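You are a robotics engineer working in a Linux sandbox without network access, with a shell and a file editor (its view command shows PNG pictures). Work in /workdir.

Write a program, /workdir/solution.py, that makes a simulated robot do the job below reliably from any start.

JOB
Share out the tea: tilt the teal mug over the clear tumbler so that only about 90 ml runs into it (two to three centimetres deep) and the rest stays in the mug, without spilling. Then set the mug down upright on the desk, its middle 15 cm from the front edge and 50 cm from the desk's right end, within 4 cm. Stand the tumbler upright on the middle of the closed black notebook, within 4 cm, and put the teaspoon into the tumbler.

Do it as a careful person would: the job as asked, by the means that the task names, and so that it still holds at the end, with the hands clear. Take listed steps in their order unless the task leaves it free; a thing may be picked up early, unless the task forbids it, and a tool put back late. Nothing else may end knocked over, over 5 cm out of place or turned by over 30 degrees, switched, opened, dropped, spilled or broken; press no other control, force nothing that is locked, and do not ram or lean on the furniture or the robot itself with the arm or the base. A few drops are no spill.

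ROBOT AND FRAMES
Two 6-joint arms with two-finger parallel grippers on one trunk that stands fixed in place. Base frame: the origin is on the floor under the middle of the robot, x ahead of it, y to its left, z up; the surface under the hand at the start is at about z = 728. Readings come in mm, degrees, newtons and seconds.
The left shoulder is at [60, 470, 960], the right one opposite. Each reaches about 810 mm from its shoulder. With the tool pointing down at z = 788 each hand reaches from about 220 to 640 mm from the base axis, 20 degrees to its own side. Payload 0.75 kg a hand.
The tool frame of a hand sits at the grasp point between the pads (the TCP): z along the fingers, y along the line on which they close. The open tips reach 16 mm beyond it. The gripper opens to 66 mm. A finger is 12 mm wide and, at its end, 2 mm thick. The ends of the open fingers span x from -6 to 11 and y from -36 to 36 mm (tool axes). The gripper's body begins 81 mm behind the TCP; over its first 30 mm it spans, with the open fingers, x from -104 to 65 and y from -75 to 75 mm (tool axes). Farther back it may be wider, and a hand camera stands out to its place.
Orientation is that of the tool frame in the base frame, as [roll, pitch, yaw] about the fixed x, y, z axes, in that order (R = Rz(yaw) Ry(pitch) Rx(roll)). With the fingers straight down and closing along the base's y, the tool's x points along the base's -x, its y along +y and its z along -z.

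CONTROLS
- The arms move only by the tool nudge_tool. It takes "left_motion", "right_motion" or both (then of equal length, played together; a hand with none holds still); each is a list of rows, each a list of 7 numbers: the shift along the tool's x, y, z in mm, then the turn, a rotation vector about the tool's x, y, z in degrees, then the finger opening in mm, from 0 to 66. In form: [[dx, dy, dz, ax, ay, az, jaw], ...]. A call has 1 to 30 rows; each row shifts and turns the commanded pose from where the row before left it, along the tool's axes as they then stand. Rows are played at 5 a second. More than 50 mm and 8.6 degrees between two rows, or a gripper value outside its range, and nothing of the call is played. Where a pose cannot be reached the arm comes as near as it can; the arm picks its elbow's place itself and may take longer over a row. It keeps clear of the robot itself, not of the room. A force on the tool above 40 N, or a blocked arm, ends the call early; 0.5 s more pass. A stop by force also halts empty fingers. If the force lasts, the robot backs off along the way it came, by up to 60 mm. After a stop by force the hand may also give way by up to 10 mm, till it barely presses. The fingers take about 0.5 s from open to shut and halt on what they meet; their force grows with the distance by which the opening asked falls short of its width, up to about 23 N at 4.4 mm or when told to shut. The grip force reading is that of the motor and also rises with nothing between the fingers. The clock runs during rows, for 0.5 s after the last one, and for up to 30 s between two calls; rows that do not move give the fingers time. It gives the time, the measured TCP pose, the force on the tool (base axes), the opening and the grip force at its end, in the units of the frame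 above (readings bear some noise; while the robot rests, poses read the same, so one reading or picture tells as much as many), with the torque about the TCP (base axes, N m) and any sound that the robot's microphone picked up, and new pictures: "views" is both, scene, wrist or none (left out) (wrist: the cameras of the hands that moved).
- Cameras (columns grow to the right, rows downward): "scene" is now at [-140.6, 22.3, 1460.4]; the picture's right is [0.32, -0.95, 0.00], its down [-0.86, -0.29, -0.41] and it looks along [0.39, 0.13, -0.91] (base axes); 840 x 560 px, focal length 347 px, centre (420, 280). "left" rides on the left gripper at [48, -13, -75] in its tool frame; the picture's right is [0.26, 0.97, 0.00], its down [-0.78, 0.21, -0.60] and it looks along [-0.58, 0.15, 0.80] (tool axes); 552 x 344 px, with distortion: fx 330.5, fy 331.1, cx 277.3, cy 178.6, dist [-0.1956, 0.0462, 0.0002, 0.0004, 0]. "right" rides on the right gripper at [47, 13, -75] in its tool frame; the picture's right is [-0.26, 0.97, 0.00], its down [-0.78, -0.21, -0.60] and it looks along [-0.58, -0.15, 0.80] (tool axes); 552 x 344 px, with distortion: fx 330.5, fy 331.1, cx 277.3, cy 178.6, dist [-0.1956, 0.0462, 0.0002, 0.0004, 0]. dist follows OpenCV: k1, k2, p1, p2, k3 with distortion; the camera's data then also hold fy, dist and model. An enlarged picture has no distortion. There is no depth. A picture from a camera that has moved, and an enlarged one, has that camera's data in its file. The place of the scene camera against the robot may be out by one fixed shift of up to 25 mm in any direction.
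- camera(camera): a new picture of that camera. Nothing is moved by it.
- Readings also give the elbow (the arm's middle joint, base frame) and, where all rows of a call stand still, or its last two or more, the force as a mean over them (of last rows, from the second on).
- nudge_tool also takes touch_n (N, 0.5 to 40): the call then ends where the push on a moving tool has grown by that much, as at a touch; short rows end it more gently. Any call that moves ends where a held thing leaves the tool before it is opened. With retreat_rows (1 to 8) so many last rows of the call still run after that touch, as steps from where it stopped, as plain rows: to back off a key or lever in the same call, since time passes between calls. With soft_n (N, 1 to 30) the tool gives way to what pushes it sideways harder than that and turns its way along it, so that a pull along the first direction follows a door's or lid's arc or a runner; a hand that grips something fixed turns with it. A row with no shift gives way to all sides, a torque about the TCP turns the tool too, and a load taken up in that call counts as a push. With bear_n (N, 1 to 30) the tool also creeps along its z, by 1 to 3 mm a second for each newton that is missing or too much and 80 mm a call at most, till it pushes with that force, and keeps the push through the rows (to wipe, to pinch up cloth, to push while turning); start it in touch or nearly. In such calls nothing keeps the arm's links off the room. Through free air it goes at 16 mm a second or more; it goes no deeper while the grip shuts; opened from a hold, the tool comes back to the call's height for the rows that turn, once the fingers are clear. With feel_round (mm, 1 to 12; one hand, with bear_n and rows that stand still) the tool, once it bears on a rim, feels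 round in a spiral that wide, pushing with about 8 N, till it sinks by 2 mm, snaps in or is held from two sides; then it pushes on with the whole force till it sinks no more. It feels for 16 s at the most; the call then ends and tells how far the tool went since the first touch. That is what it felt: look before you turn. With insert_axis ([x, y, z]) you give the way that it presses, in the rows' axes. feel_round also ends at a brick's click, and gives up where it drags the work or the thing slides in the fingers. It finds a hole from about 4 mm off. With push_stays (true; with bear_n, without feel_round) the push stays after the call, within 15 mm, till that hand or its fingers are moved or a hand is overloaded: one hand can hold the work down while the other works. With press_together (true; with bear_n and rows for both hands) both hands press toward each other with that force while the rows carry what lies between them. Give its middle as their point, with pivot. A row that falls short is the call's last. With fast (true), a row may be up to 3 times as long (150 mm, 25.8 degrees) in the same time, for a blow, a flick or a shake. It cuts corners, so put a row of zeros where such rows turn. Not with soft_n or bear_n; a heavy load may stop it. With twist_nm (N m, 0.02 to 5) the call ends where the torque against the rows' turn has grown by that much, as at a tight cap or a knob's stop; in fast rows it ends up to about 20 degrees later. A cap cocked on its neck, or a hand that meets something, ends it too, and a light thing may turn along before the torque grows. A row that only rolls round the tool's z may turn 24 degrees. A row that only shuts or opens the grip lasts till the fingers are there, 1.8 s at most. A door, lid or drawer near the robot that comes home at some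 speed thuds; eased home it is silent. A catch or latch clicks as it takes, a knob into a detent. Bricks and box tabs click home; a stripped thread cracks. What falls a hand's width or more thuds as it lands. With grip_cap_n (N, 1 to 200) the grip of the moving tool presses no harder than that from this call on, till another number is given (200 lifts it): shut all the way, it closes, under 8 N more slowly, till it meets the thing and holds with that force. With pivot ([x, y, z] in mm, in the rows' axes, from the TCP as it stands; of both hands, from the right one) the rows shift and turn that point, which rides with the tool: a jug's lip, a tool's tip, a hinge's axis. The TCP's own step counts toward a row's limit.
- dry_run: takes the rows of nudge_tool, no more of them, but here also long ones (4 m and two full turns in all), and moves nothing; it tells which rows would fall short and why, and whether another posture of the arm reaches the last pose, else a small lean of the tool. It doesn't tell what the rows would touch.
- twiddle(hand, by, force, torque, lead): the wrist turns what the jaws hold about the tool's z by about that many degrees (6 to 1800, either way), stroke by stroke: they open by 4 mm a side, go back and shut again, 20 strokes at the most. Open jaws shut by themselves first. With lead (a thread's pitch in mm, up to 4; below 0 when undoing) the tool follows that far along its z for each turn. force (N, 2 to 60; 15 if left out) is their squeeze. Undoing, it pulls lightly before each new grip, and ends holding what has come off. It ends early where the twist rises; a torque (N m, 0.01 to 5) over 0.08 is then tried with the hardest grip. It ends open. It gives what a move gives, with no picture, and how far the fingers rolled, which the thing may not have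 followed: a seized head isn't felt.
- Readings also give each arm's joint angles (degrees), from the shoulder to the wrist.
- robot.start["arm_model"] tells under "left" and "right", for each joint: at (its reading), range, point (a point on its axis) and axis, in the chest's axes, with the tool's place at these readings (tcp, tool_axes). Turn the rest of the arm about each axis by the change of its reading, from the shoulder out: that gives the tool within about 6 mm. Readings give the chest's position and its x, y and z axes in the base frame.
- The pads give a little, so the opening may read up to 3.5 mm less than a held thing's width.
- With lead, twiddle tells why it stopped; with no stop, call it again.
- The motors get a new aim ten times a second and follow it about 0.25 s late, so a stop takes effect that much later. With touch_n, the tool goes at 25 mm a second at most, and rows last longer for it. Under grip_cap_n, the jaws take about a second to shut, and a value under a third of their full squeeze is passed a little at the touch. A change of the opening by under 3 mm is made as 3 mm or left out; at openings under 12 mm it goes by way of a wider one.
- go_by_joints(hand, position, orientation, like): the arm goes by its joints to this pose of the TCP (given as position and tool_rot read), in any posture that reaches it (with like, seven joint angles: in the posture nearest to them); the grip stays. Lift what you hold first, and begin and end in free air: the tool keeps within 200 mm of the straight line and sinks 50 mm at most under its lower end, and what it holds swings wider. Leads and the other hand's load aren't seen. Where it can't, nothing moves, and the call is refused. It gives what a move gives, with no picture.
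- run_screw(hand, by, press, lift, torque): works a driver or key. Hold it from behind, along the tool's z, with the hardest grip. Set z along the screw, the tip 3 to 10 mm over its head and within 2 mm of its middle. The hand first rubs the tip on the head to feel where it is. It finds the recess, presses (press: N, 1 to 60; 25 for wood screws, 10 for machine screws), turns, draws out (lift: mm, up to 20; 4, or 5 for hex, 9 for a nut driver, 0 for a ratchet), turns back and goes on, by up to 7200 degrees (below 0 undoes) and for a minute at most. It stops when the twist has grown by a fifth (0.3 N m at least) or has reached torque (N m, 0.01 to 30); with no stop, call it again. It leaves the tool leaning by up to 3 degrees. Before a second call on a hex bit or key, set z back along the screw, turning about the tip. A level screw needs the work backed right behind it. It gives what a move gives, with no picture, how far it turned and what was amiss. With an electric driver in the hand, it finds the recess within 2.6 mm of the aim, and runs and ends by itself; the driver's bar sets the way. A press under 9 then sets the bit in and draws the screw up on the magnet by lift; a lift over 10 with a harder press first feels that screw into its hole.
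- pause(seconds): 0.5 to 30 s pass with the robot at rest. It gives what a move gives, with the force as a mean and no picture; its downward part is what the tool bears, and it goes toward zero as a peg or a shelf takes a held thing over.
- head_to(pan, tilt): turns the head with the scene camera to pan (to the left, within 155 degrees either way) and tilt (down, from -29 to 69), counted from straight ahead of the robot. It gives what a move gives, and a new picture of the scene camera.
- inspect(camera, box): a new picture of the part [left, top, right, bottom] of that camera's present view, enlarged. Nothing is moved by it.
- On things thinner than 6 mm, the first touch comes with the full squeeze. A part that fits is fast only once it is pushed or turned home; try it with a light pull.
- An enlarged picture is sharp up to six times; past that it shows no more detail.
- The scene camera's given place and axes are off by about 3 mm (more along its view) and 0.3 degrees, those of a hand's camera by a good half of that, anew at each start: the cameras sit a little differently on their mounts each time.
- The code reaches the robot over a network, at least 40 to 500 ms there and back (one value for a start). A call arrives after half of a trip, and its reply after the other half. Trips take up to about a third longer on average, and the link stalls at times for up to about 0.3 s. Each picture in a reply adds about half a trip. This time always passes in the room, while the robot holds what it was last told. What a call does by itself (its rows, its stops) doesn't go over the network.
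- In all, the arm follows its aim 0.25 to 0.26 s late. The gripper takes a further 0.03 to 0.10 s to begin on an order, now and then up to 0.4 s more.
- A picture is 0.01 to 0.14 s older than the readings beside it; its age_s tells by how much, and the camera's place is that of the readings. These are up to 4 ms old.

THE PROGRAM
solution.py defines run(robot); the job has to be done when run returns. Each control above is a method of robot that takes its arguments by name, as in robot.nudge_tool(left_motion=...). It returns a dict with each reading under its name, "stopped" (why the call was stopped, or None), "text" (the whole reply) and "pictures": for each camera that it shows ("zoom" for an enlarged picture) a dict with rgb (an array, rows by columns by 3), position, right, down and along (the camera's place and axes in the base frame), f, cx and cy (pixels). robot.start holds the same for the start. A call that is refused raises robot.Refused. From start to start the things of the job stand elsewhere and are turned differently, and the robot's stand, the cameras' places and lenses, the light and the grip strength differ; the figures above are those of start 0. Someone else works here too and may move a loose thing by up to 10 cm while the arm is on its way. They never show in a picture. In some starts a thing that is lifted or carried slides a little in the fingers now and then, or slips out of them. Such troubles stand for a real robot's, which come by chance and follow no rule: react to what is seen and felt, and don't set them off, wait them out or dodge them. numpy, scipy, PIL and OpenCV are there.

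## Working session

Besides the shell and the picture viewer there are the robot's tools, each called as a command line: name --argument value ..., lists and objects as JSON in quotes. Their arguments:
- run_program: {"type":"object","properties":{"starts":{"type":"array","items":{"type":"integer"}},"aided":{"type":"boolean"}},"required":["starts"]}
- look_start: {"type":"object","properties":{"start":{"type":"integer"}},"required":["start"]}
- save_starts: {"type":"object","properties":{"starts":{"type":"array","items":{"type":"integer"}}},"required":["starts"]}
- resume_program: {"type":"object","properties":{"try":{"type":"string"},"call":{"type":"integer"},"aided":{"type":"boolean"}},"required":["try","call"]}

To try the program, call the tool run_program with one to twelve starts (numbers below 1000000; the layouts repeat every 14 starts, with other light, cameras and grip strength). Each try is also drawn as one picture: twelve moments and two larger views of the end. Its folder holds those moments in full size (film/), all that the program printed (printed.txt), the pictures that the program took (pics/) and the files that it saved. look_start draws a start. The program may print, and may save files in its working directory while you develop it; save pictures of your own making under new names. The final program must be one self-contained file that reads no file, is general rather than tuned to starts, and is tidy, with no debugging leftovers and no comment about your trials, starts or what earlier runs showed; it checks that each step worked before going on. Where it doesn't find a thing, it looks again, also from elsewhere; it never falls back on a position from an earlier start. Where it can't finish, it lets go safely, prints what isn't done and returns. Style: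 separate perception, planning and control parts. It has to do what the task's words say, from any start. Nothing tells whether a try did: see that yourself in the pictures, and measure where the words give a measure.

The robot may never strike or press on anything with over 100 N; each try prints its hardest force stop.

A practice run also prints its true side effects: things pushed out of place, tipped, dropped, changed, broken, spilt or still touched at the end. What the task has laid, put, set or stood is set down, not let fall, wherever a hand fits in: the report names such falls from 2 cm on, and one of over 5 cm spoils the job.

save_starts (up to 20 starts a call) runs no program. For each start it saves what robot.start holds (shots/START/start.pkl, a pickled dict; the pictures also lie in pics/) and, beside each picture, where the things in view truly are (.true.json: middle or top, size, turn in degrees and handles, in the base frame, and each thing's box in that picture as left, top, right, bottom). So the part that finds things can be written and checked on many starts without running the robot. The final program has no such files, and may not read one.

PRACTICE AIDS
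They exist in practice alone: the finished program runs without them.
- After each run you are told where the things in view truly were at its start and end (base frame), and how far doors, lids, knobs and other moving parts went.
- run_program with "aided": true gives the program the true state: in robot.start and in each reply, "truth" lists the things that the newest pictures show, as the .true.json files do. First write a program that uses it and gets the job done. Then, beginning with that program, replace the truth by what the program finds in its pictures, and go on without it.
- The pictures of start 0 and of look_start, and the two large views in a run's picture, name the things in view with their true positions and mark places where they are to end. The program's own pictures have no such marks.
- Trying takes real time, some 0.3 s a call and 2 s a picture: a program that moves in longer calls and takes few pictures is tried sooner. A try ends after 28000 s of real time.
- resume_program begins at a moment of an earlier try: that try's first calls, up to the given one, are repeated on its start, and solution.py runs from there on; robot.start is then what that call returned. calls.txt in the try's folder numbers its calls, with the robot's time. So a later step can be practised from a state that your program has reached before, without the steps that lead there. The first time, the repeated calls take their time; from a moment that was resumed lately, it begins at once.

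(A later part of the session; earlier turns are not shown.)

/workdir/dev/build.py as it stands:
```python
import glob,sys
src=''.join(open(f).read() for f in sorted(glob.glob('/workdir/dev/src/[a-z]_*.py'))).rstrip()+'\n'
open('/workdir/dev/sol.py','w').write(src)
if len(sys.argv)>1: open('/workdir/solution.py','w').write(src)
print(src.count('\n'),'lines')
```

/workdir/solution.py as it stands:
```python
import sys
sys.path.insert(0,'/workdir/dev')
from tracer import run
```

```bash
cd /workdir/dev; cat src/b_view.py src/c_things.py | head -c 29000
```

```text
# ======================================================================================
# Perception: pictures and outline fitting
# ======================================================================================

class View:
    """One picture with the pose and lens of its camera."""

    def __init__(self, picture, shift=(0, 0, 0)):
        self.rgb = picture["rgb"].astype(np.float32)
        self.height, self.width = self.rgb.shape[:2]
        self.position = np.asarray(picture["position"], float) + shift
        self.axes = np.array([picture["right"], picture["down"], picture["along"]], float)
        self.focal = np.array([picture["f"], picture.get("fy", picture["f"])])
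        self.centre = np.array([picture["cx"], picture["cy"]]) - 0.5
        self.k1, self.k2 = picture["dist"][:2] if "dist" in picture else (0.0, 0.0)
        self.blocked = np.zeros((self.height, self.width), np.uint8)

    def project(self, points):
        local = (points - self.position) @ self.axes.T
        flat = local[..., :2] / np.maximum(local[..., 2:], 1e-3)
        r2 = np.minimum((flat ** 2).sum(-1, keepdims=True), 2.0)
        return flat * (1 + self.k1 * r2 + self.k2 * r2 ** 2) * self.focal + self.centre

    def on_plane(self, pixels, z):
        """Where the rays of these pixels meet the level plane at height z."""
        flat = bent = (np.asarray(pixels, float) - self.centre) / self.focal
        for _ in range(8):
            r2 = (flat ** 2).sum(-1, keepdims=True)
            flat = bent / (1 + self.k1 * r2 + self.k2 * r2 ** 2)
        ray = flat @ self.axes[:2] + self.axes[2]
        return self.position + ray * (z - self.position[2]) / ray[..., 2:]

    def scale(self, points):
        """Pixels per millimetre at these points."""
        return self.focal[0] / ((points - self.position) @ self.axes[2])

    def silhouette(self, points):
        """The pixels covered by the convex body that these points span."""
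        corners = np.clip(self.project(points), -1e4, 1e4).round().astype(np.int32)
        return cv2.fillConvexPoly(np.zeros_like(self.blocked), cv2.convexHull(corners), 1)

    def block_black(self):
        """Blocks out black patches, such as a hand, all but their borders."""
        black = (self.rgb.max(-1) < 90) & (np.ptp(self.rgb, axis=-1) < 25)
        self.blocked |= cv2.dilate(cv2.erode(black.astype(np.uint8), np.ones((13, 13))), np.ones((9, 9)))

    def shows(self, pixels, margin=1):
        inside = ((pixels >= margin) & (pixels <= [self.width - 1 - margin, self.height - 1 - margin])).all(-1)
        return inside & (sample(self.blocked, pixels) == 0)

    def behind_platform(self, points):
        """Which of these points the platform hides."""
        reach = (PLATFORM_TOP - self.position[2]) / np.minimum(points[..., 2:] - self.position[2], -1e-3)
        crossing = self.position + reach * (points - self.position)
        covered = (crossing[..., 0] < PLATFORM_FRONT + 6) & (np.abs(crossing[..., 1]) < PLATFORM_SIDE + 6)
        return covered & (points[..., 2] < PLATFORM_TOP - 30)

    def top_view(self, image, centre, size, step, angle=0.0):
        """An image resampled on a level grid (rows along the angle): values, what is seen, points."""
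        rows, columns = (np.arange(-half, half + 1) * step for half in (int(s / 2 / step) for s in size))
        points = centre + rows[:, None, None] * heading(angle) + columns[None, :, None] * heading(angle + 90)
        blur = 0.4 * step * abs(self.scale(centre))
        pixels = self.project(points)
        values = sample(cv2.GaussianBlur(image, (0, 0), min(blur, 4.0)) if blur > 0.5 else image, pixels)
        return values, self.shows(pixels) & ~self.behind_platform(points), points

    @cached_property
    def _smooth(self):
        return np.moveaxis(cv2.GaussianBlur(self.rgb, (0, 0), 0.7), -1, 0)

    @cached_property
    def red(self):
        return np.log(self._smooth[0] + 15)

    @cached_property
    def light(self):
        return np.log(self._smooth.sum(0) + 30)

    @cached_property
    def teal(self):
        r, g, b = self._smooth
        return 3 * ((g + b) / 2 - r) / (r + g + b + 30)

    @cached_property
    def white(self):
        """Higher on the mug's rim than on its body, even where that glares."""
        return self.red - np.maximum(self.teal, 0)

    @cached_property
    def warmth(self):
        """High on wood, low on metal and on anything grey or black."""
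        r, _, b = self._smooth
        return (r - b) / (r + b + 40)


def sample(image, pixels):
    pixels = np.clip(pixels, -1e4, 1e4).astype(np.float32)
    if pixels.ndim == 2:
        return sample(image, pixels[None])[0]
    return cv2.remap(image, pixels[..., 0], pixels[..., 1], cv2.INTER_LINEAR, borderMode=cv2.BORDER_REPLICATE)


def ramp(values, low, high):
    return np.clip((values - low) / (high - low), 0, 1)


def correlate(values, template):
    """The mean of the values under a template, at every place."""
    template = (template / template.sum()).astype(np.float32)
    return cv2.filter2D(values.astype(np.float32), -1, template, borderType=cv2.BORDER_CONSTANT)


# A stretch of a thing's outline. The image falls outward across it or, where ridge gives a
# half width, is darkest on it. It lies pad beyond the points, as the edge of a rounded body does.
Contour = namedtuple("Contour", "points outward image ridge pad", defaults=(0.0, 0.0))
Fit = namedtuple("Fit", "params quality")


def contour_pixels(view, contour):
    """Pixels of a contour and its outward normals in the picture."""
    pixels = view.project(contour.points)
    along = unit(np.gradient(pixels, axis=0) + 1e-9)
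    normals = np.stack([along[:, 1], -along[:, 0]], 1)
    away = view.project(contour.points + contour.outward) - pixels
    normals *= np.where((normals * away).sum(1, keepdims=True) < 0, -1, 1)
    return pixels + normals * contour.pad * view.scale(contour.points)[:, None], normals


def search_edges(view, contour, reach):
    """For each contour point, the best edge or ridge along its normal."""
    pixels, normals = contour_pixels(view, contour)
    scale = float(np.clip(np.median(view.scale(contour.points)), 0.1, 8))
    span = max(2, round(2 * contour.ridge * scale)) if contour.ridge else 3
    count = int(2 * max(reach * scale, 2.0)) + span
    offsets = np.arange(-count, count + 1) / 2
    places = pixels[:, None] + offsets[None, :, None] * normals[:, None]
    profile = cv2.GaussianBlur(sample(contour.image, places), (0, 0), 1.2, sigmaY=0.01)
    inner, middle, outer = profile[:, :-2 * span], profile[:, span:-span], profile[:, 2 * span:]
    response = np.minimum(inner, outer) - middle if contour.ridge else inner - outer
    places, offsets = places[:, span:-span], offsets[span:-span]
    response = response * view.shows(places, 3)
    best = (response * (1 - 0.5 * (offsets / offsets[-1]) ** 2)).argmax(1)
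    strength = response[np.arange(len(best)), best]
    near = np.abs(np.arange(len(offsets)) - best[:, None]) <= span
    weight = (np.maximum(response - 0.6 * strength[:, None], 0) + 1e-9) * near
    found = (weight * offsets).sum(1) / weight.sum(1)
    usable = view.shows(pixels, 3) & ~view.behind_platform(contour.points)
    return pixels + found[:, None] * normals, normals, strength, usable


def fit_outline(view, outline, start, spread, reaches, contrast=0.12, in_view=0.4):
    """Moves a model's outline onto the picture's edges, seeking as far as each reach in turn.

    outline(params) gives the contours, and spread how far each parameter may be from its start.
    The quality is the share of the outline in view that ends on an edge; at least in_view of it should be.
    """
    start, spread = np.asarray(start, float), np.asarray(spread, float)
    params = start.copy()
    for reach in reaches:
        contours = outline(params)
        found, normals, strength, usable = map(np.concatenate, zip(*(search_edges(view, c, reach) for c in contours)))
        weight = ramp(strength, contrast, 2 * contrast) * usable
        scale = abs(float(np.median(view.scale(contours[0].points))))
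        noise = max(0.5, 0.2 * reach * scale)

        def misses(p):
            return ((np.concatenate([contour_pixels(view, c)[0] for c in outline(p)]) - found) * normals).sum(1)

        miss, change = misses(params), np.zeros(len(params))
        slope = np.stack([(misses(params + nudge) - miss) / 0.01 for nudge in 0.01 * np.eye(len(params))], 1)
        for _ in range(10):
            trust = weight / (noise ** 2 + (miss + slope @ change) ** 2)
            change = -np.linalg.solve(slope.T @ (trust[:, None] * slope) + np.diag(spread ** -2.0),
                                      slope.T @ (trust * miss) + (params - start) / spread ** 2)
        params = params + change
    agree = (np.abs(misses(params)) < max(1.5, 0.8 * scale)) & (weight > 0.3)
    return Fit(params, agree.sum() / max(usable.sum(), in_view * len(usable)))


def best_fit(fits):
    return max(fits, key=lambda fit: fit.quality)


# ======================================================================================
# Perception: the things
# ======================================================================================

Vessel = namedtuple("Vessel", "rim axis handle", defaults=(UP, None))
Flat = namedtuple("Flat", "centre yaw")
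Edge = namedtuple("Edge", "point outward")


def camera_shift(view, guess=(0, 0, 0), spread=(25, 25, 25)):
    """How far the head camera lies from its given place, by the edges of the robot's platform."""
    def outline(shift):
        front = np.linspace([PLATFORM_FRONT, -520, PLATFORM_TOP], [PLATFORM_FRONT, 520, PLATFORM_TOP], 60)
        contours = [Contour(front - shift, heading(0), -view.red)]
        for sign in (-1, 1):
            side = np.linspace([-160, 0, 0], [160, 0, 0], 50) + [0, sign * PLATFORM_SIDE, PLATFORM_TOP]
            contours.append(Contour(side - shift, heading(90 * sign), -view.red))
        return contours

    fit = fit_outline(view, outline, guess, spread, [45, 25, 12, 6, 3], contrast=0.2)
    return fit.params if fit.quality > 0.4 else None


def mug_outline(view, rim, axis, count=90):
    """The white rim, the two sides and the rounded foot of the mug."""
    toward = view.position - rim
    above = toward @ axis
    toward = toward - above * axis
    nearness = min(MUG_RADIUS / np.linalg.norm(toward), 0.99)
    toward = unit(toward)
    across = np.cross(axis, toward)
    contours = [Contour(*circle(rim - 0.3 * axis, axis, MUG_RADIUS - 0.4, count), view.white)]
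    for sign in (-1, 1):
        outward = nearness * toward + sign * np.sqrt(1 - nearness ** 2) * across
        side = rim + MUG_RADIUS * outward - np.linspace(8, MUG_HEIGHT - 10, 25)[:, None] * axis
        contours.append(Contour(side, outward, view.teal))
    arc = np.linspace(-1, 1, 40)
    arc = arc * np.arccos(nearness) if above > -MUG_HEIGHT else np.pi + arc * np.arccos(-nearness)
    outward = np.cos(arc)[:, None] * toward + np.sin(arc)[:, None] * across
    rounding = 8.0
    foot = rim - (MUG_HEIGHT - rounding) * axis + (MUG_RADIUS - rounding) * outward
    return contours + [Contour(foot, outward - axis, view.teal, pad=rounding)]


def teal_blobs(view, z):
    """Places at height z of the teal patches that may belong to the mug, the largest first."""
    _, g, b = np.moveaxis(view.rgb, -1, 0)
    mask = (view.teal > 0.25) & (g > 0.75 * b) & (b > 0.6 * g) & (g > 40)
    _, _, stats, centres = cv2.connectedComponentsWithStats(mask.astype(np.uint8))
    places = view.on_plane(centres[1:], z)
    areas = stats[1:, cv2.CC_STAT_AREA] / view.scale(places) ** 2
    return [places[i] for i in np.argsort(-areas) if 200 < areas[i] < 20000 and np.linalg.norm(places[i, :2]) < 1000]


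def rim_places(view, image, centre, size, ridge):
    """Places around a centre where a rim shows, as a dark ridge or a bright edge, the best first."""
    margin = int(TUMBLER_RADIUS) + 5
    values, seen, points = view.top_view(image, centre, np.add(size, 2 * margin), 1.0)
    values = np.where(seen, values, np.nan)
    rows, columns = np.subtract(values.shape, 2 * margin)

    def shifted(offset):
        row, column = margin + offset[:2].round().astype(int)
        return values[row:row + rows, column:column + columns]

    score = np.zeros((rows, columns), np.float32)
    for outward in heading(np.arange(0, 360, 6)):
        inner, middle, outer = (shifted(outward * (TUMBLER_RADIUS + d)) for d in (-3, 0, 3))
        response = np.minimum(inner, outer) - middle if ridge else (inner - outer) / 3
        score += np.nan_to_num(np.clip(response, -0.03, 0.15))
    places = []
    for _ in range(3):
        row, column = np.unravel_index(score.argmax(), score.shape)
        places.append(points[margin + row, margin + column])
        cv2.circle(score, (int(column), int(row)), 8, -9, -1)
    return places


def find_mug(view, near):
    """The mug standing on the desk near a place."""
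    rim = at_height(near, DESK + MUG_HEIGHT)
    fit = best_fit(fit_outline(view, lambda p: mug_outline(view, p, UP), place, [20, 20, 1], [12, 8, 4, 2, 2])
                   for place in rim_places(view, view.red, rim, (150, 150), ridge=False))
    if fit.quality < 0.55:
        return None
    rim = at_height(fit.params, rim[2])
    return Vessel(rim, UP, handle_bearing(view, rim))


def find_held_mug(view, guess):
    """The mug in the air, near a guess. Its distance shows only in its size, so that is fitted last, on close edges."""
    sway, sight = turn_onto(UP, guess.axis), turn_onto(UP, unit(view.position - guess.rim))

    def pose(p):
        return guess.rim + sight @ p[:3], turn(sway @ [p[3], p[4], 0]) @ guess.axis

    def outline(p):
        return mug_outline(view, *pose(p))

    fit = best_fit(fit_outline(view, outline, [*offset, 0, 0, 0], [20, 20, 1, 8, 8], [15, 12, 8, 4, 2])
                   for offset in ((0, 0), (15, 0), (-15, 0), (0, 15), (0, -15)))
    fit = fit_outline(view, outline, fit.params, [5, 5, 10, 3, 3], [2, 1, 1])
    return Vessel(*pose(fit.params)) if fit.quality > 0.52 else None


def mug_silhouette(view, rim):
    return view.silhouette(np.vstack([circle(rim + z * UP, UP, MUG_RADIUS + 2)[0] for z in (1, 6 - MUG_HEIGHT)]))


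def handle_bearing(view, rim):
    """The way the handle points, from the teal that shows beside the mug's body."""
    evidence = ((view.teal > 0.12) - np.float32(0.4)) * (mug_silhouette(view, rim) == 0)
    evidence = cv2.GaussianBlur(evidence, (0, 0), 2 * view.scale(rim))
    arc = np.radians(np.linspace(-80, 80, 40))
    radii, drops = MUG_RADIUS + (HANDLE_REACH - 5 - MUG_RADIUS) * np.cos(arc), 44 + 30 * np.sin(arc)
    bearings = np.arange(-180, 180, 3.0)
    handles = rim + radii[None, :, None] * heading(bearings)[:, None] - drops[None, :, None] * UP
    return float(bearings[sample(evidence, view.project(handles)).sum(1).argmax()])


def glass_rim(view, rim, axis):
    return [Contour(*circle(rim, axis, TUMBLER_RADIUS), view.light, ridge=2.0)]


def white_rim(view, rim, axis):
    return [Contour(*circle(rim, axis, MUG_RADIUS), view.red)]


def tea_below_rim(view, rim, bore, drops):
    """How far below a rim the tea stands, from where it meets the far wall."""
    outward = heading(bearing(rim - view.position) + np.linspace(-35, 35, 30))
    fit = best_fit(fit_outline(view, lambda p: [Contour(rim - p[0] * UP + bore * outward, outward, -view.light)],
                               [drop], [20], [6, 3, 2], contrast=0.08) for drop in drops)
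    return float(fit.params[0]) if fit.quality > 0.52 else None


def tea_in_mug(view, mug):
    rim = fit_outline(view, lambda p: mug_outline(view, p, UP), mug.rim, [10, 10, 10], [3, 2, 2]).params
    drop = tea_below_rim(view, rim, MUG_BORE, range(20, 80, 10))
    return None if drop is None else MUG_SECTION * (MUG_DEPTH - drop)


def tea_in_tumbler(view, tumbler):
    drop = tea_below_rim(view, tumbler.rim, TUMBLER_BORE, range(30, 80, 8))
    return None if drop is None else TUMBLER_SECTION * (TUMBLER_DEPTH - drop)


def find_tumbler(view, near, size, tea, least=0.4):
    """The tumbler with so much tea in it, on the desk in an area around a place, if at least this share of it shows."""
    rim = at_height(near, DESK + TUMBLER_HEIGHT)
    drop = TUMBLER_DEPTH - tea / TUMBLER_SECTION

    def outline(p):
        far = heading(bearing(p - view.position) + np.linspace(-80, 80, 45))
        return glass_rim(view, p, UP) + [Contour(p - drop * UP + TUMBLER_BORE * far, far, -view.light)] * (tea > 0)

    fit = best_fit(fit_outline(view, outline, place, [10, 10, 1], [3, 2, 2], contrast=0.06)
                   for place in rim_places(view, view.light, rim, size, ridge=True))
    return Vessel(at_height(fit.params, rim[2])) if fit.quality > least else None


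def find_tumbler_on(view, notebook):
    """The tumbler on the black cover, where its rim is faint but its sides and the foot of its tea shine."""
    top = notebook.centre[2] + TUMBLER_HEIGHT

    def outline(p):
        rim = at_height(p, top)
        toward = bearing(view.position - rim)
        contours = glass_rim(view, rim, UP)
        for outward in heading(toward + np.array([-86, 86])):
            side = np.linspace(TUMBLER_RADIUS * outward - 25 * UP, TUMBLER_FOOT * outward - 75 * UP, 25)
            contours.append(Contour(rim + side, outward, view.red))
        front = heading(toward + np.linspace(-45, 45, 30))
        foot = rim - TUMBLER_DEPTH * UP + (TUMBLER_BORE + 1) * front
        return contours + [Contour(foot, front - UP, view.red)]

    steps = np.arange(-84, 85, 14)
    fit = best_fit(fit_outline(view, outline, notebook.centre[:2] + offset, [15, 15], [9, 4, 2, 2], contrast=0.06)
                   for offset in product(steps, steps))
    return Vessel(at_height(fit.params, top)) if fit.quality > 0.45 else None


def find_rim(view, guess, outline, reach):
    """A vessel's rim as a hand's camera sees it, within reach of a guess."""
    sway = turn_onto(UP, guess.axis)

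    def pose(p):
        return guess.rim + p[:3], turn(sway @ [p[3], p[4], 0]) @ guess.axis

    steps = np.arange(-(reach // 10), reach // 10 + 1) * 10
    fit = best_fit(fit_outline(view, lambda p: outline(view, *pose(p)), [*sway @ [a, b, 0], 0, 0], [15, 15, 10, 3, 3],
                               [8, 4, 2, 2], contrast=0.08) for a, b in product(steps, steps))
    return Vessel(*pose(fit.params), guess.handle) if fit.quality > 0.45 else None


def find_gripped_mug(view, gripped, tool):
    """The mug as the camera of the hand that holds it sees it; it may have slid and swung since it was gripped."""
    def pose(p):
        swing = turn(tool.axes @ [p[3], p[4], 0])
        rim = gripped.rim + tool.axes @ [p[0], p[1], 0] - p[2] * gripped.axis
        return tool.position + swing @ (rim - tool.position), swing @ gripped.axis

    bite = (gripped.rim - tool.position) @ gripped.axis + FINGER_TIP
    fits = [fit_outline(view, lambda p: mug_outline(view, *pose(p), count=240), [shift, 0, slide, 0, swing],
                        [4, 1.5, 10, 1.5, 6], [6, 4, 2, 2], contrast=0.08, in_view=0.2)
            for shift, slide, swing in product((-6, 0, 6), np.arange(0, bite, 8), (0, -14, 14))]
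    fit = best_fit(fit._replace(quality=fit.quality * (fit.params[2] < bite + 3)) for fit in fits)
    return Vessel(*pose(fit.params)) if fit.quality > 0.5 else None


def template_grid(half, step, yaw):
    """Coordinates along and across a thing with this yaw, for the cells of a template."""
    x, y = np.meshgrid(*[np.arange(-int(half / step), int(half / step) + 1) * step] * 2, indexing="ij")
    c, s, _ = heading(yaw)
    return c * x + s * y, c * y - s * x


def best_match(scorer, yaws, points):
    """Score, place and yaw of the best cell that a scorer gives over all yaws."""
    matches = []
    for yaw in yaws:
        score = scorer(yaw)
        matches.append((float(score.max()), points[np.unravel_index(score.argmax(), score.shape)], float(yaw)))
    return max(matches, key=lambda match: match[0])


def find_notebook(view, near, size, least=0.42):
    """The black notebook, within an area around a place, if at least this share of it shows."""
    top, step = DESK + NOTEBOOK_THICKNESS, 4.0
    rgb, seen, points = view.top_view(view.rgb, at_height(near, top), np.add(size, 280), step)
    brightness = rgb.max(-1)
    dark = (1 - 2 * ramp(brightness / np.median(brightness[seen]), 0.45, 0.7)) * seen

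    def scorer(yaw):
        along, across = template_grid(160, step, yaw)
        beyond = np.maximum(np.abs(along) - NOTEBOOK_LENGTH / 2, np.abs(across) - NOTEBOOK_WIDTH / 2)
        return np.minimum(correlate(dark, beyond < -2), correlate(-dark, (beyond > 4) & (beyond < 20)) + 0.2)

    score, centre, yaw = best_match(scorer, range(0, 180, 4), points)

    def outline(p):
        contours = []
        for quarter in range(4):
            depth, width = (NOTEBOOK_LENGTH, NOTEBOOK_WIDTH)[::-1 if quarter % 2 else 1]
            outward, along = heading(p[2] + 90 * quarter), heading(p[2] + 90 * quarter + 90)
            side = at_height(p, top) + outward * depth / 2 + np.linspace(-0.45, 0.45, 30)[:, None] * width * along
            contours.append(Contour(side, outward, -view.red))
        return contours

    fit = fit_outline(view, outline, [*centre[:2], yaw], [8, 8, 4], [12, 8, 6])
    return Flat(at_height(fit.params, top), fit.params[2]) if score > least else None


def spoon_shape(along):
    """Half width and height of the spoon at distances from its middle toward the bowl."""
    handle = np.interp(along, [-70, -67, -62, -45, 0, 18, 26], [0, 3.5, 4.5, 4.3, 2.8, 2.2, 3.5], left=-9, right=-9)
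    bowl = 14.3 * np.sqrt(np.maximum(1 - ((along - 47) / 23) ** 2, 0))
    height = np.interp(along, [-70, -50, -20, 10, 25, 70], [2, 3, 8, 13, 11, 8])
    return np.where(along > SPOON_LENGTH / 2, -9, np.where(along > 24, np.maximum(bowl, handle), handle)), height


def find_spoon(view, near, size, yaws=range(0, 360, 5)):
    """The teaspoon on the desk, within an area around a place; its yaw points to the bowl."""
    step = 1.5
    warmth, seen, points = view.top_view(view.warmth, at_height(near, DESK + 7), np.add(size, 170), step)
    wood = np.percentile(warmth[seen], 70) if seen.any() else 0
    if wood < 0.05:
        return None
    metal = ramp(1 - warmth / wood, 0.15, 0.55)
    metal, bare = np.where(seen, metal, 0.45), np.where(seen, 1 - metal, 0.65)

    def scorer(yaw):
        along, across = template_grid(86, step, yaw)
        beside = np.abs(across) - spoon_shape(along)[0]
        score = 1.0
        for part in (along < 22, along > 26):
            margins = [correlate(bare, part & (beside > 4) & (beside < 11) & (sign * across > 0)) for sign in (-1, 1)]
            score = score * np.maximum(correlate(metal, part & (beside < 0.5)) + np.minimum(*margins) - 1, 0)
        return np.sqrt(score)

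    score, centre, yaw = best_match(scorer, yaws, points)

    def outline(p):
        along = np.r_[np.linspace(-69, 22, 40), 47 - 22.8 * np.cos(np.linspace(0.3, np.pi, 30))]
        half_width, height = spoon_shape(along)
        spine = p[:3] + along[:, None] * heading(p[3]) + height[:, None] * UP
        sides = [spine + half_width[:, None] * heading(p[3] + side) for side in (-90, 90)]
        return [Contour(points, points - spine, -view.warmth) for points in sides]

    fit = fit_outline(view, outline, [*centre[:2], DESK, yaw], [6, 6, 2, 4], [5, 3, 2, 2], contrast=0.1 * wood)
    return Flat(at_height(fit.params, DESK), fit.params[3]) if score > max(0.3, 0.78 - fit.quality) else None


def changes(view, before, centre, size, centre_before=None):
    """Where a picture differs from an earlier one, on a level grid of millimetres; and the grid's points."""
    now, seen, points = view.top_view(view.rgb, centre, size, 1.0)
    then, seen_then, _ = before.top_view(before.rgb, centre if centre_before is None else centre_before, size, 1.0)
    ratio = np.log((now + 15) / (then + 15))
    ratio -= np.median(ratio[seen & seen_then], 0)
    return ramp(np.abs(ratio).max(-1), 0.25, 0.5) * (seen & seen_then), points


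def find_held_spoon(view, before, frame):
    """The level shift of the held teaspoon's bowl from where a frame puts it, by a picture taken without it."""
    along = np.linspace(0, SPOON_LENGTH / 2, 50)
    half_width, height = spoon_shape(along)
    bowl = frame.position + frame.axes @ [47, 0, 8]
    template = np.zeros((141, 141), np.uint8)
    for x, radius, z in zip(along, half_width, height):
        section = frame.position + np.array([[x, -radius, z], [x, radius, z], [x, 0, z - 0.5 * radius]]) @ frame.axes.T
        cells = view.on_plane(view.project(section), bowl[2]) - bowl + 70
        cv2.fillConvexPoly(template, cells[:, 1::-1].round().astype(np.int32), 1)
    template = cv2.morphologyEx(template, cv2.MORPH_CLOSE, np.ones((3, 3)))
    beside = cv2.distanceTransform(1 - template, cv2.DIST_L2, 3)
    changed, points = changes(view, before, bowl, (220, 220))
    score = (correlate(changed, template) - correlate(changed, (beside > 3) & (beside < 9)))[70:-70, 70:-70]
    return points[70:-70, 70:-70][np.unravel_index(score.argmax(), score.shape)] - bowl if score.max() > 0.3 else None


def spoon_shows_in(view, tumbler, before, tumbler_before):
    """Whether something has come to stand in the tumbler's tea since an earlier picture."""
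    surface, surface_before = (vessel.rim - 0.55 * TUMBLER_HEIGHT * UP for vessel in (tumbler, tumbler_before))
    changed, points = changes(view, before, surface, (120, 120), surface_before)
    inside = np.linalg.norm(points - surface, axis=-1) < TUMBLER_BORE - 3
    return cv2.erode(changed, np.ones((2, 2)))[inside].sum() > 30


def bare_wood(view, near, size, step):
    """The desk top around a place, seen from above: its colours and where it is bare."""
    rgb, seen, _ = view.top_view(view.rgb, at_height(near, DESK), size, step)
    warmth = (rgb[..., 0] - rgb[..., 2]) / (rgb[..., 0] + rgb[..., 2] + 40)
    wood = seen & (warmth > 0.6 * np.percentile(np.r_[0, warmth[seen]], 80))
    return rgb, cv2.erode(wood.astype(np.uint8), np.ones((9, 9))) > 0


def wood_grain(view, near):
    """The bearing of the desk's grain, which runs along it, taken toward the robot's right."""
    rgb, wood = bare_wood(view, near, (400, 700), 1.5)
    dx, dy = np.gradient(cv2.GaussianBlur(np.log(rgb.sum(-1) + 30), (0, 0), 1.5))
    slopes = (dx + 1j * dy)[wood]
    return float(np.degrees(np.angle((slopes ** 2 / (np.abs(slopes) ** 2 + 1e-5)).sum())) / 2 - 90)


def edge_lengths(view, centre, size, outward, desk_colour, beyond):
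    """For lines square to a bearing: over how many millimetres each has the desk on its inside only."""
    step, band = 2.0, 5
    rgb, seen, points = view.top_view(view.rgb, centre, size, step, outward)
    colour = np.log(rgb + 12) - np.log(desk_colour + 12)
    unlit = cv2.dilate((~seen | (rgb.max(-1) < 0.38 * desk_colour[0])).astype(np.uint8), np.ones((band, 1))) > 0
    tint = np.linalg.norm(colour - colour.mean(-1, keepdims=True), axis=-1)
    desk = ramp(tint, 0.24, 0.14) * ramp(colour.mean(-1), -0.45, -0.25) * ~unlit
    desk = ramp(cv2.blur(desk, (7, band)), 0.5, 0.9)
    colour, lasting = cv2.blur(colour, (3, band)), 1.0
    for rows in range(band + 1, band + 2 + int(beyond / step), band):
        change = ramp(np.linalg.norm(colour - np.roll(colour, -rows, 0), axis=-1), 0.15, 0.4)
        lasting = np.minimum(lasting, change * (1 - 0.8 * np.roll(desk, -rows, 0)))
    lengths = step * (desk * lasting * ~np.roll(unlit, -band - 1, 0)).sum(1)
    return lengths[:-rows], points[:-rows, points.shape[1] // 2] + (band + 1) / 2 * step * heading(outward)


def find_edge(view, inside, centre, size, outward, beyond):
    """The desk's edge that faces about this bearing: the first clear one in an area around a centre."""
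    rgb, wood = bare_wood(view, inside, (250, 400), 2.0)
    if wood.sum() < 300:
        return None
    scans = [(*edge_lengths(view, at_height(centre, DESK), size, angle, np.median(rgb[wood], 0), beyond), angle)
             for angle in outward + np.arange(-6, 7)]
    longest = max(lengths.max() for lengths, _, _ in scans)
    if longest < 70:
        return None
    lines = [(lengths[i], i, points[i], angle) for lengths, points, angle in scans
             for i in np.flatnonzero(lengths > 0.55 * longest)]
    first = min(line[1] for line in lines)
    _, _, point, angle = max((line for line in lines if line[1] < first + 20), key=lambda line: line[0])
    return Edge(point, angle)


def aim_by_landmark(view, pivot, seen_at, true_place):
    """Turns a hand's camera about the wrist so that a landmark shows at its true place."""
    correction = turn_onto(unit(seen_at - pivot), unit(true_place - pivot))
    view.position = true_place + correction @ (view.position - seen_at)
    view.axes = view.axes @ correction.T
```

```bash
cd /workdir/dev; cat src/b_view.py src/c_things.py | tail -c +29001; cat dbg.py; cat t45.py
```

```text
import sol,numpy as np,cv2,json,glob,pickle,time
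from sol import *
from mont import mont
np.set_printoptions(precision=1,suppress=True,linewidth=200)
FITS=[]; MATCH=[]
_fo=sol.fit_outline; _bm=sol.best_match
def fo(view,outline,*a,**k):
    f=_fo(view,outline,*a,**k); FITS.append((view,outline,f)); return f
def bm(*a):
    m=_bm(*a); MATCH.append(m); return m
sol.fit_outline=fo; sol.best_match=bm
def last():
    "best fit since last call"
    b=max(FITS,key=lambda e:e[2].quality); FITS.clear(); return b
def draw(e,crop=0,z=1):
    view,outline,f=e
    im=cv2.resize(view.rgb[:,:,::-1].astype(np.uint8),None,fx=z,fy=z,interpolation=cv2.INTER_CUBIC)
    U=np.concatenate([contour_pixels(view,c)[0] for c in outline(f.params)])
    for u in U:
        if view.shows(u): cv2.circle(im,tuple(np.round(((u+.5)*z-.5)*16).astype(int)),14,(0,255,0),-1,cv2.LINE_AA,4)
    if crop:
        c=((U.min(0)+U.max(0))/2*z).astype(int); im=cv2.getRectSubPix(im,(crop,crop),(float(c[0]),float(c[1])))
    cv2.putText(im,'%.2f'%f.quality,(3,im.shape[0]-5),0,0.5,(0,255,255),1)
    return im
def pic(f):
    p=json.load(open(f[:-4]+'.json')); p['rgb']=cv2.imread(f)[:,:,::-1].copy(); return p
def trace(run):
    d=pickle.load(open(f'/workdir/runs/{run}/trace.pkl','rb')); return {n:(name,r) for n,name,r in d['calls']},d['views']
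def reading(C,n,side):
    while side+'_position' not in C[n][1]: n-=1
    r=C[n][1]; return Pose(np.array(r[side+'_position'],float),Rotation.from_euler('xyz',r[side+'_tool_rot'],degrees=True).as_matrix()),r[side+'_width']
def truth(C,n,name):
    while n>0:
        for t in C[n][1].get('truth') or []:
            if t['name']==name: return t
        n-=1
def toolview(C,n,side):
    v=View(C[n][1]['pictures'][side]); t,w=reading(C,n,side)
    v.position=t.axes.T@(v.position-t.position); v.axes=v.axes@t.axes; return v,w
def handview(C,n,side):
    v=View(C[n][1]['pictures'][side]); t,w=reading(C,n,side)
    for sign in (-1,1): v.blocked|=v.silhouette(t.position+((FINGER+[0,w/2,0])*[1,sign,1])@t.axes.T)
    return v,t,w
def drawm(e,**k):
    im=draw(e,**k); c,_=cv2.findContours(e[0].blocked,cv2.RETR_LIST,cv2.CHAIN_APPROX_SIMPLE); cv2.drawContours(im,c,-1,(0,0,255),1); return im
def grid(ims,cols,w=552,out='/tmp/a.png'):
    ims=[cv2.resize(i,(w,int(i.shape[0]*w/i.shape[1])),interpolation=cv2.INTER_AREA) for i in ims]; h=max(i.shape[0] for i in ims)
    ims=[cv2.copyMakeBorder(i,0,h-i.shape[0],0,0,0) for i in ims]
    while len(ims)%cols: ims.append(ims[0]*0)
    cv2.imwrite(out,np.vstack([np.hstack(ims[i:i+cols]) for i in range(0,len(ims),cols)]))

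def headview(C,V,n):
    p=list(C[n][1]['pictures'].values())[0]; return View(p,V[n]-np.array(p['position']))
"touch-down sequences and spoon grips"
from dbg import *
import re
out=[]
for f in sorted(glob.glob('/workdir/runs/02[7-9]*/log.txt')+glob.glob('/workdir/runs/03*/log.txt')):
    run=f.split('/')[3]; L=open(f).read().splitlines(); C,V=trace(run); ctx=None; seq=[]
    for i,l in enumerate(L):
        if not l.startswith(' '): ctx=l.split()[0]
        m=re.match(r'  \[(\d+)\] ([lr]) n=(\d+) at \[(.*?)\] err \[(.*?)\] w=([\d.]+)',l)
        if not m: continue
        n=int(m[1]); side='left' if m[2]=='l' else 'right'
        if m[3]=='2': seq.append((float(m[5].split()[2]),C[n][1][side+'_force'][2]))
        else:
            if len(seq)>=3 and ctx in('take_spoon','stand'):
                nxt=[re.search(r'w=([\d.]+)',x) for x in L[i+1:i+4]]
                out.append((run,ctx,seq[:-1],float(m[6]),[x[1] for x in nxt if x],any('STOPPED' in x for x in L[i:i+8])))
            seq=[]
pickle.dump(out,open('touch.pkl','wb'))
for run,ctx,seq,w,nx,st in out:
    if ctx=='take_spoon': print(run[1:].replace('_start',':'),' '.join(f'{e:.1f}/{f:.0f}' for e,f in seq[-5:]),'w',w,nx[:2],'SLIP'*st)
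P=[seq[-1][1] for r,c,seq,*_ in out if c=='stand']; print('stand last force',np.percentile(P,[0,10,50,90,100]))
print('free max',np.percentile([max(f for e,f in seq[:-3]) for r,c,seq,*_ in out if c=='stand' and len(seq)>3],[0,10,50,90,100]))
```

```bash
cd /workdir/dev; python build.py; python t45.py; grep -n "force" ../runs/030_start313/log.txt | head; grep -n -B14 -A8 "force" ../runs/030_start313/log.txt | head -60
```

```text
1707 lines
27:108 1.2/7 0.5/6 0.9/6 3.1/16 5.9/23 w 7.3 ['7.3', '7.3'] 
27:109 -0.3/6 -0.3/6 0.6/6 2.9/15 5.8/23 w 7.3 ['7.3', '7.3'] 
27:110 0.6/7 1.1/7 1.6/9 4.6/21 w 7.0 ['7.0', '7.0'] 
27:111 0.1/6 -0.2/5 -0.0/6 1.0/8 3.9/12 w 6.4 ['6.4', '6.4'] 
27:112 -0.2/6 0.4/6 0.5/6 1.1/9 4.0/14 w 7.0 ['7.0', '7.0'] 
27:113 1.3/7 0.7/5 0.8/7 3.1/10 6.0/18 w 8.2 ['0.0'] SLIP
27:113 0.6/6 0.4/6 0.5/6 3.2/11 6.3/19 w 7.2 ['7.2', '7.2'] 
27:118 0.6/8 0.8/8 0.6/7 1.6/10 4.4/23 w 7.5 ['0.0'] SLIP
27:118 0.7/7 0.6/6 0.4/7 0.7/10 3.4/21 w 7.5 ['7.5', '7.5'] 
27:119 1.2/7 0.5/6 0.5/8 1.5/13 4.3/30 w 6.8 ['6.8', '6.8'] 
27:120 0.7/6 0.0/6 0.3/5 3.2/12 6.1/19 w 7.5 ['7.5', '7.5'] 
27:121 1.8/8 3.1/6 3.0/6 4.7/7 7.6/11 w 6.6 ['6.6', '6.6'] 
28:135 -0.5/7 1.3/6 2.2/8 4.8/8 7.7/12 w 6.7 ['6.7', '6.7'] 
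28:149 0.1/6 1.1/7 0.5/8 2.0/7 4.8/11 w 6.9 ['6.9', '6.9'] 
28:163 -2.2/7 -1.2/7 -1.1/10 1.7/9 4.8/10 w 7.0 ['7.0', '7.0'] 
28:177 1.7/6 2.7/6 4.9/8 7.9/9 10.9/13 w 6.8 ['6.8', '6.8'] 
28:191 1.5/6 0.8/7 3.0/8 6.0/10 8.9/14 w 6.8 ['6.8', '6.8'] 
28:205 1.6/7 0.6/6 1.1/6 3.2/9 6.0/10 w 6.7 ['6.7', '6.7'] 
29:135 -0.2/6 0.9/3 1.7/5 4.2/9 7.0/12 w 6.7 ['6.7', '7.0'] 
29:149 2.5/6 1.3/5 1.9/6 4.6/9 7.5/12 w 6.6 ['6.6', '6.9'] 
29:191 1.5/6 2.3/6 3.9/5 4.5/6 7.4/10 w 7.1 ['7.1', '7.1'] 
29:205 2.7/5 2.2/8 3.9/7 7.0/9 9.6/13 w 6.7 ['6.7', '6.7'] 
31:308 -0.1/5 0.5/6 0.3/7 2.8/16 5.7/21 w 7.6 ['7.6', '7.6'] 
31:310 0.3/5 0.1/6 -0.9/6 1.5/10 4.3/20 w 7.1 ['7.1', '7.1'] 
31:313 -0.0/7 -0.2/8 0.8/8 1.6/13 4.4/28 w 1.3 ['1.3', '1.3'] 
stand last force [ 6.6  7.1  9.5 18.2 21.4]
free max [2.1 2.6 3.4 4.4 4.9]grep: ../runs/030_start313/log.txt: No such file or directory
grep: ../runs/030_start313/log.txt: No such file or directory
```

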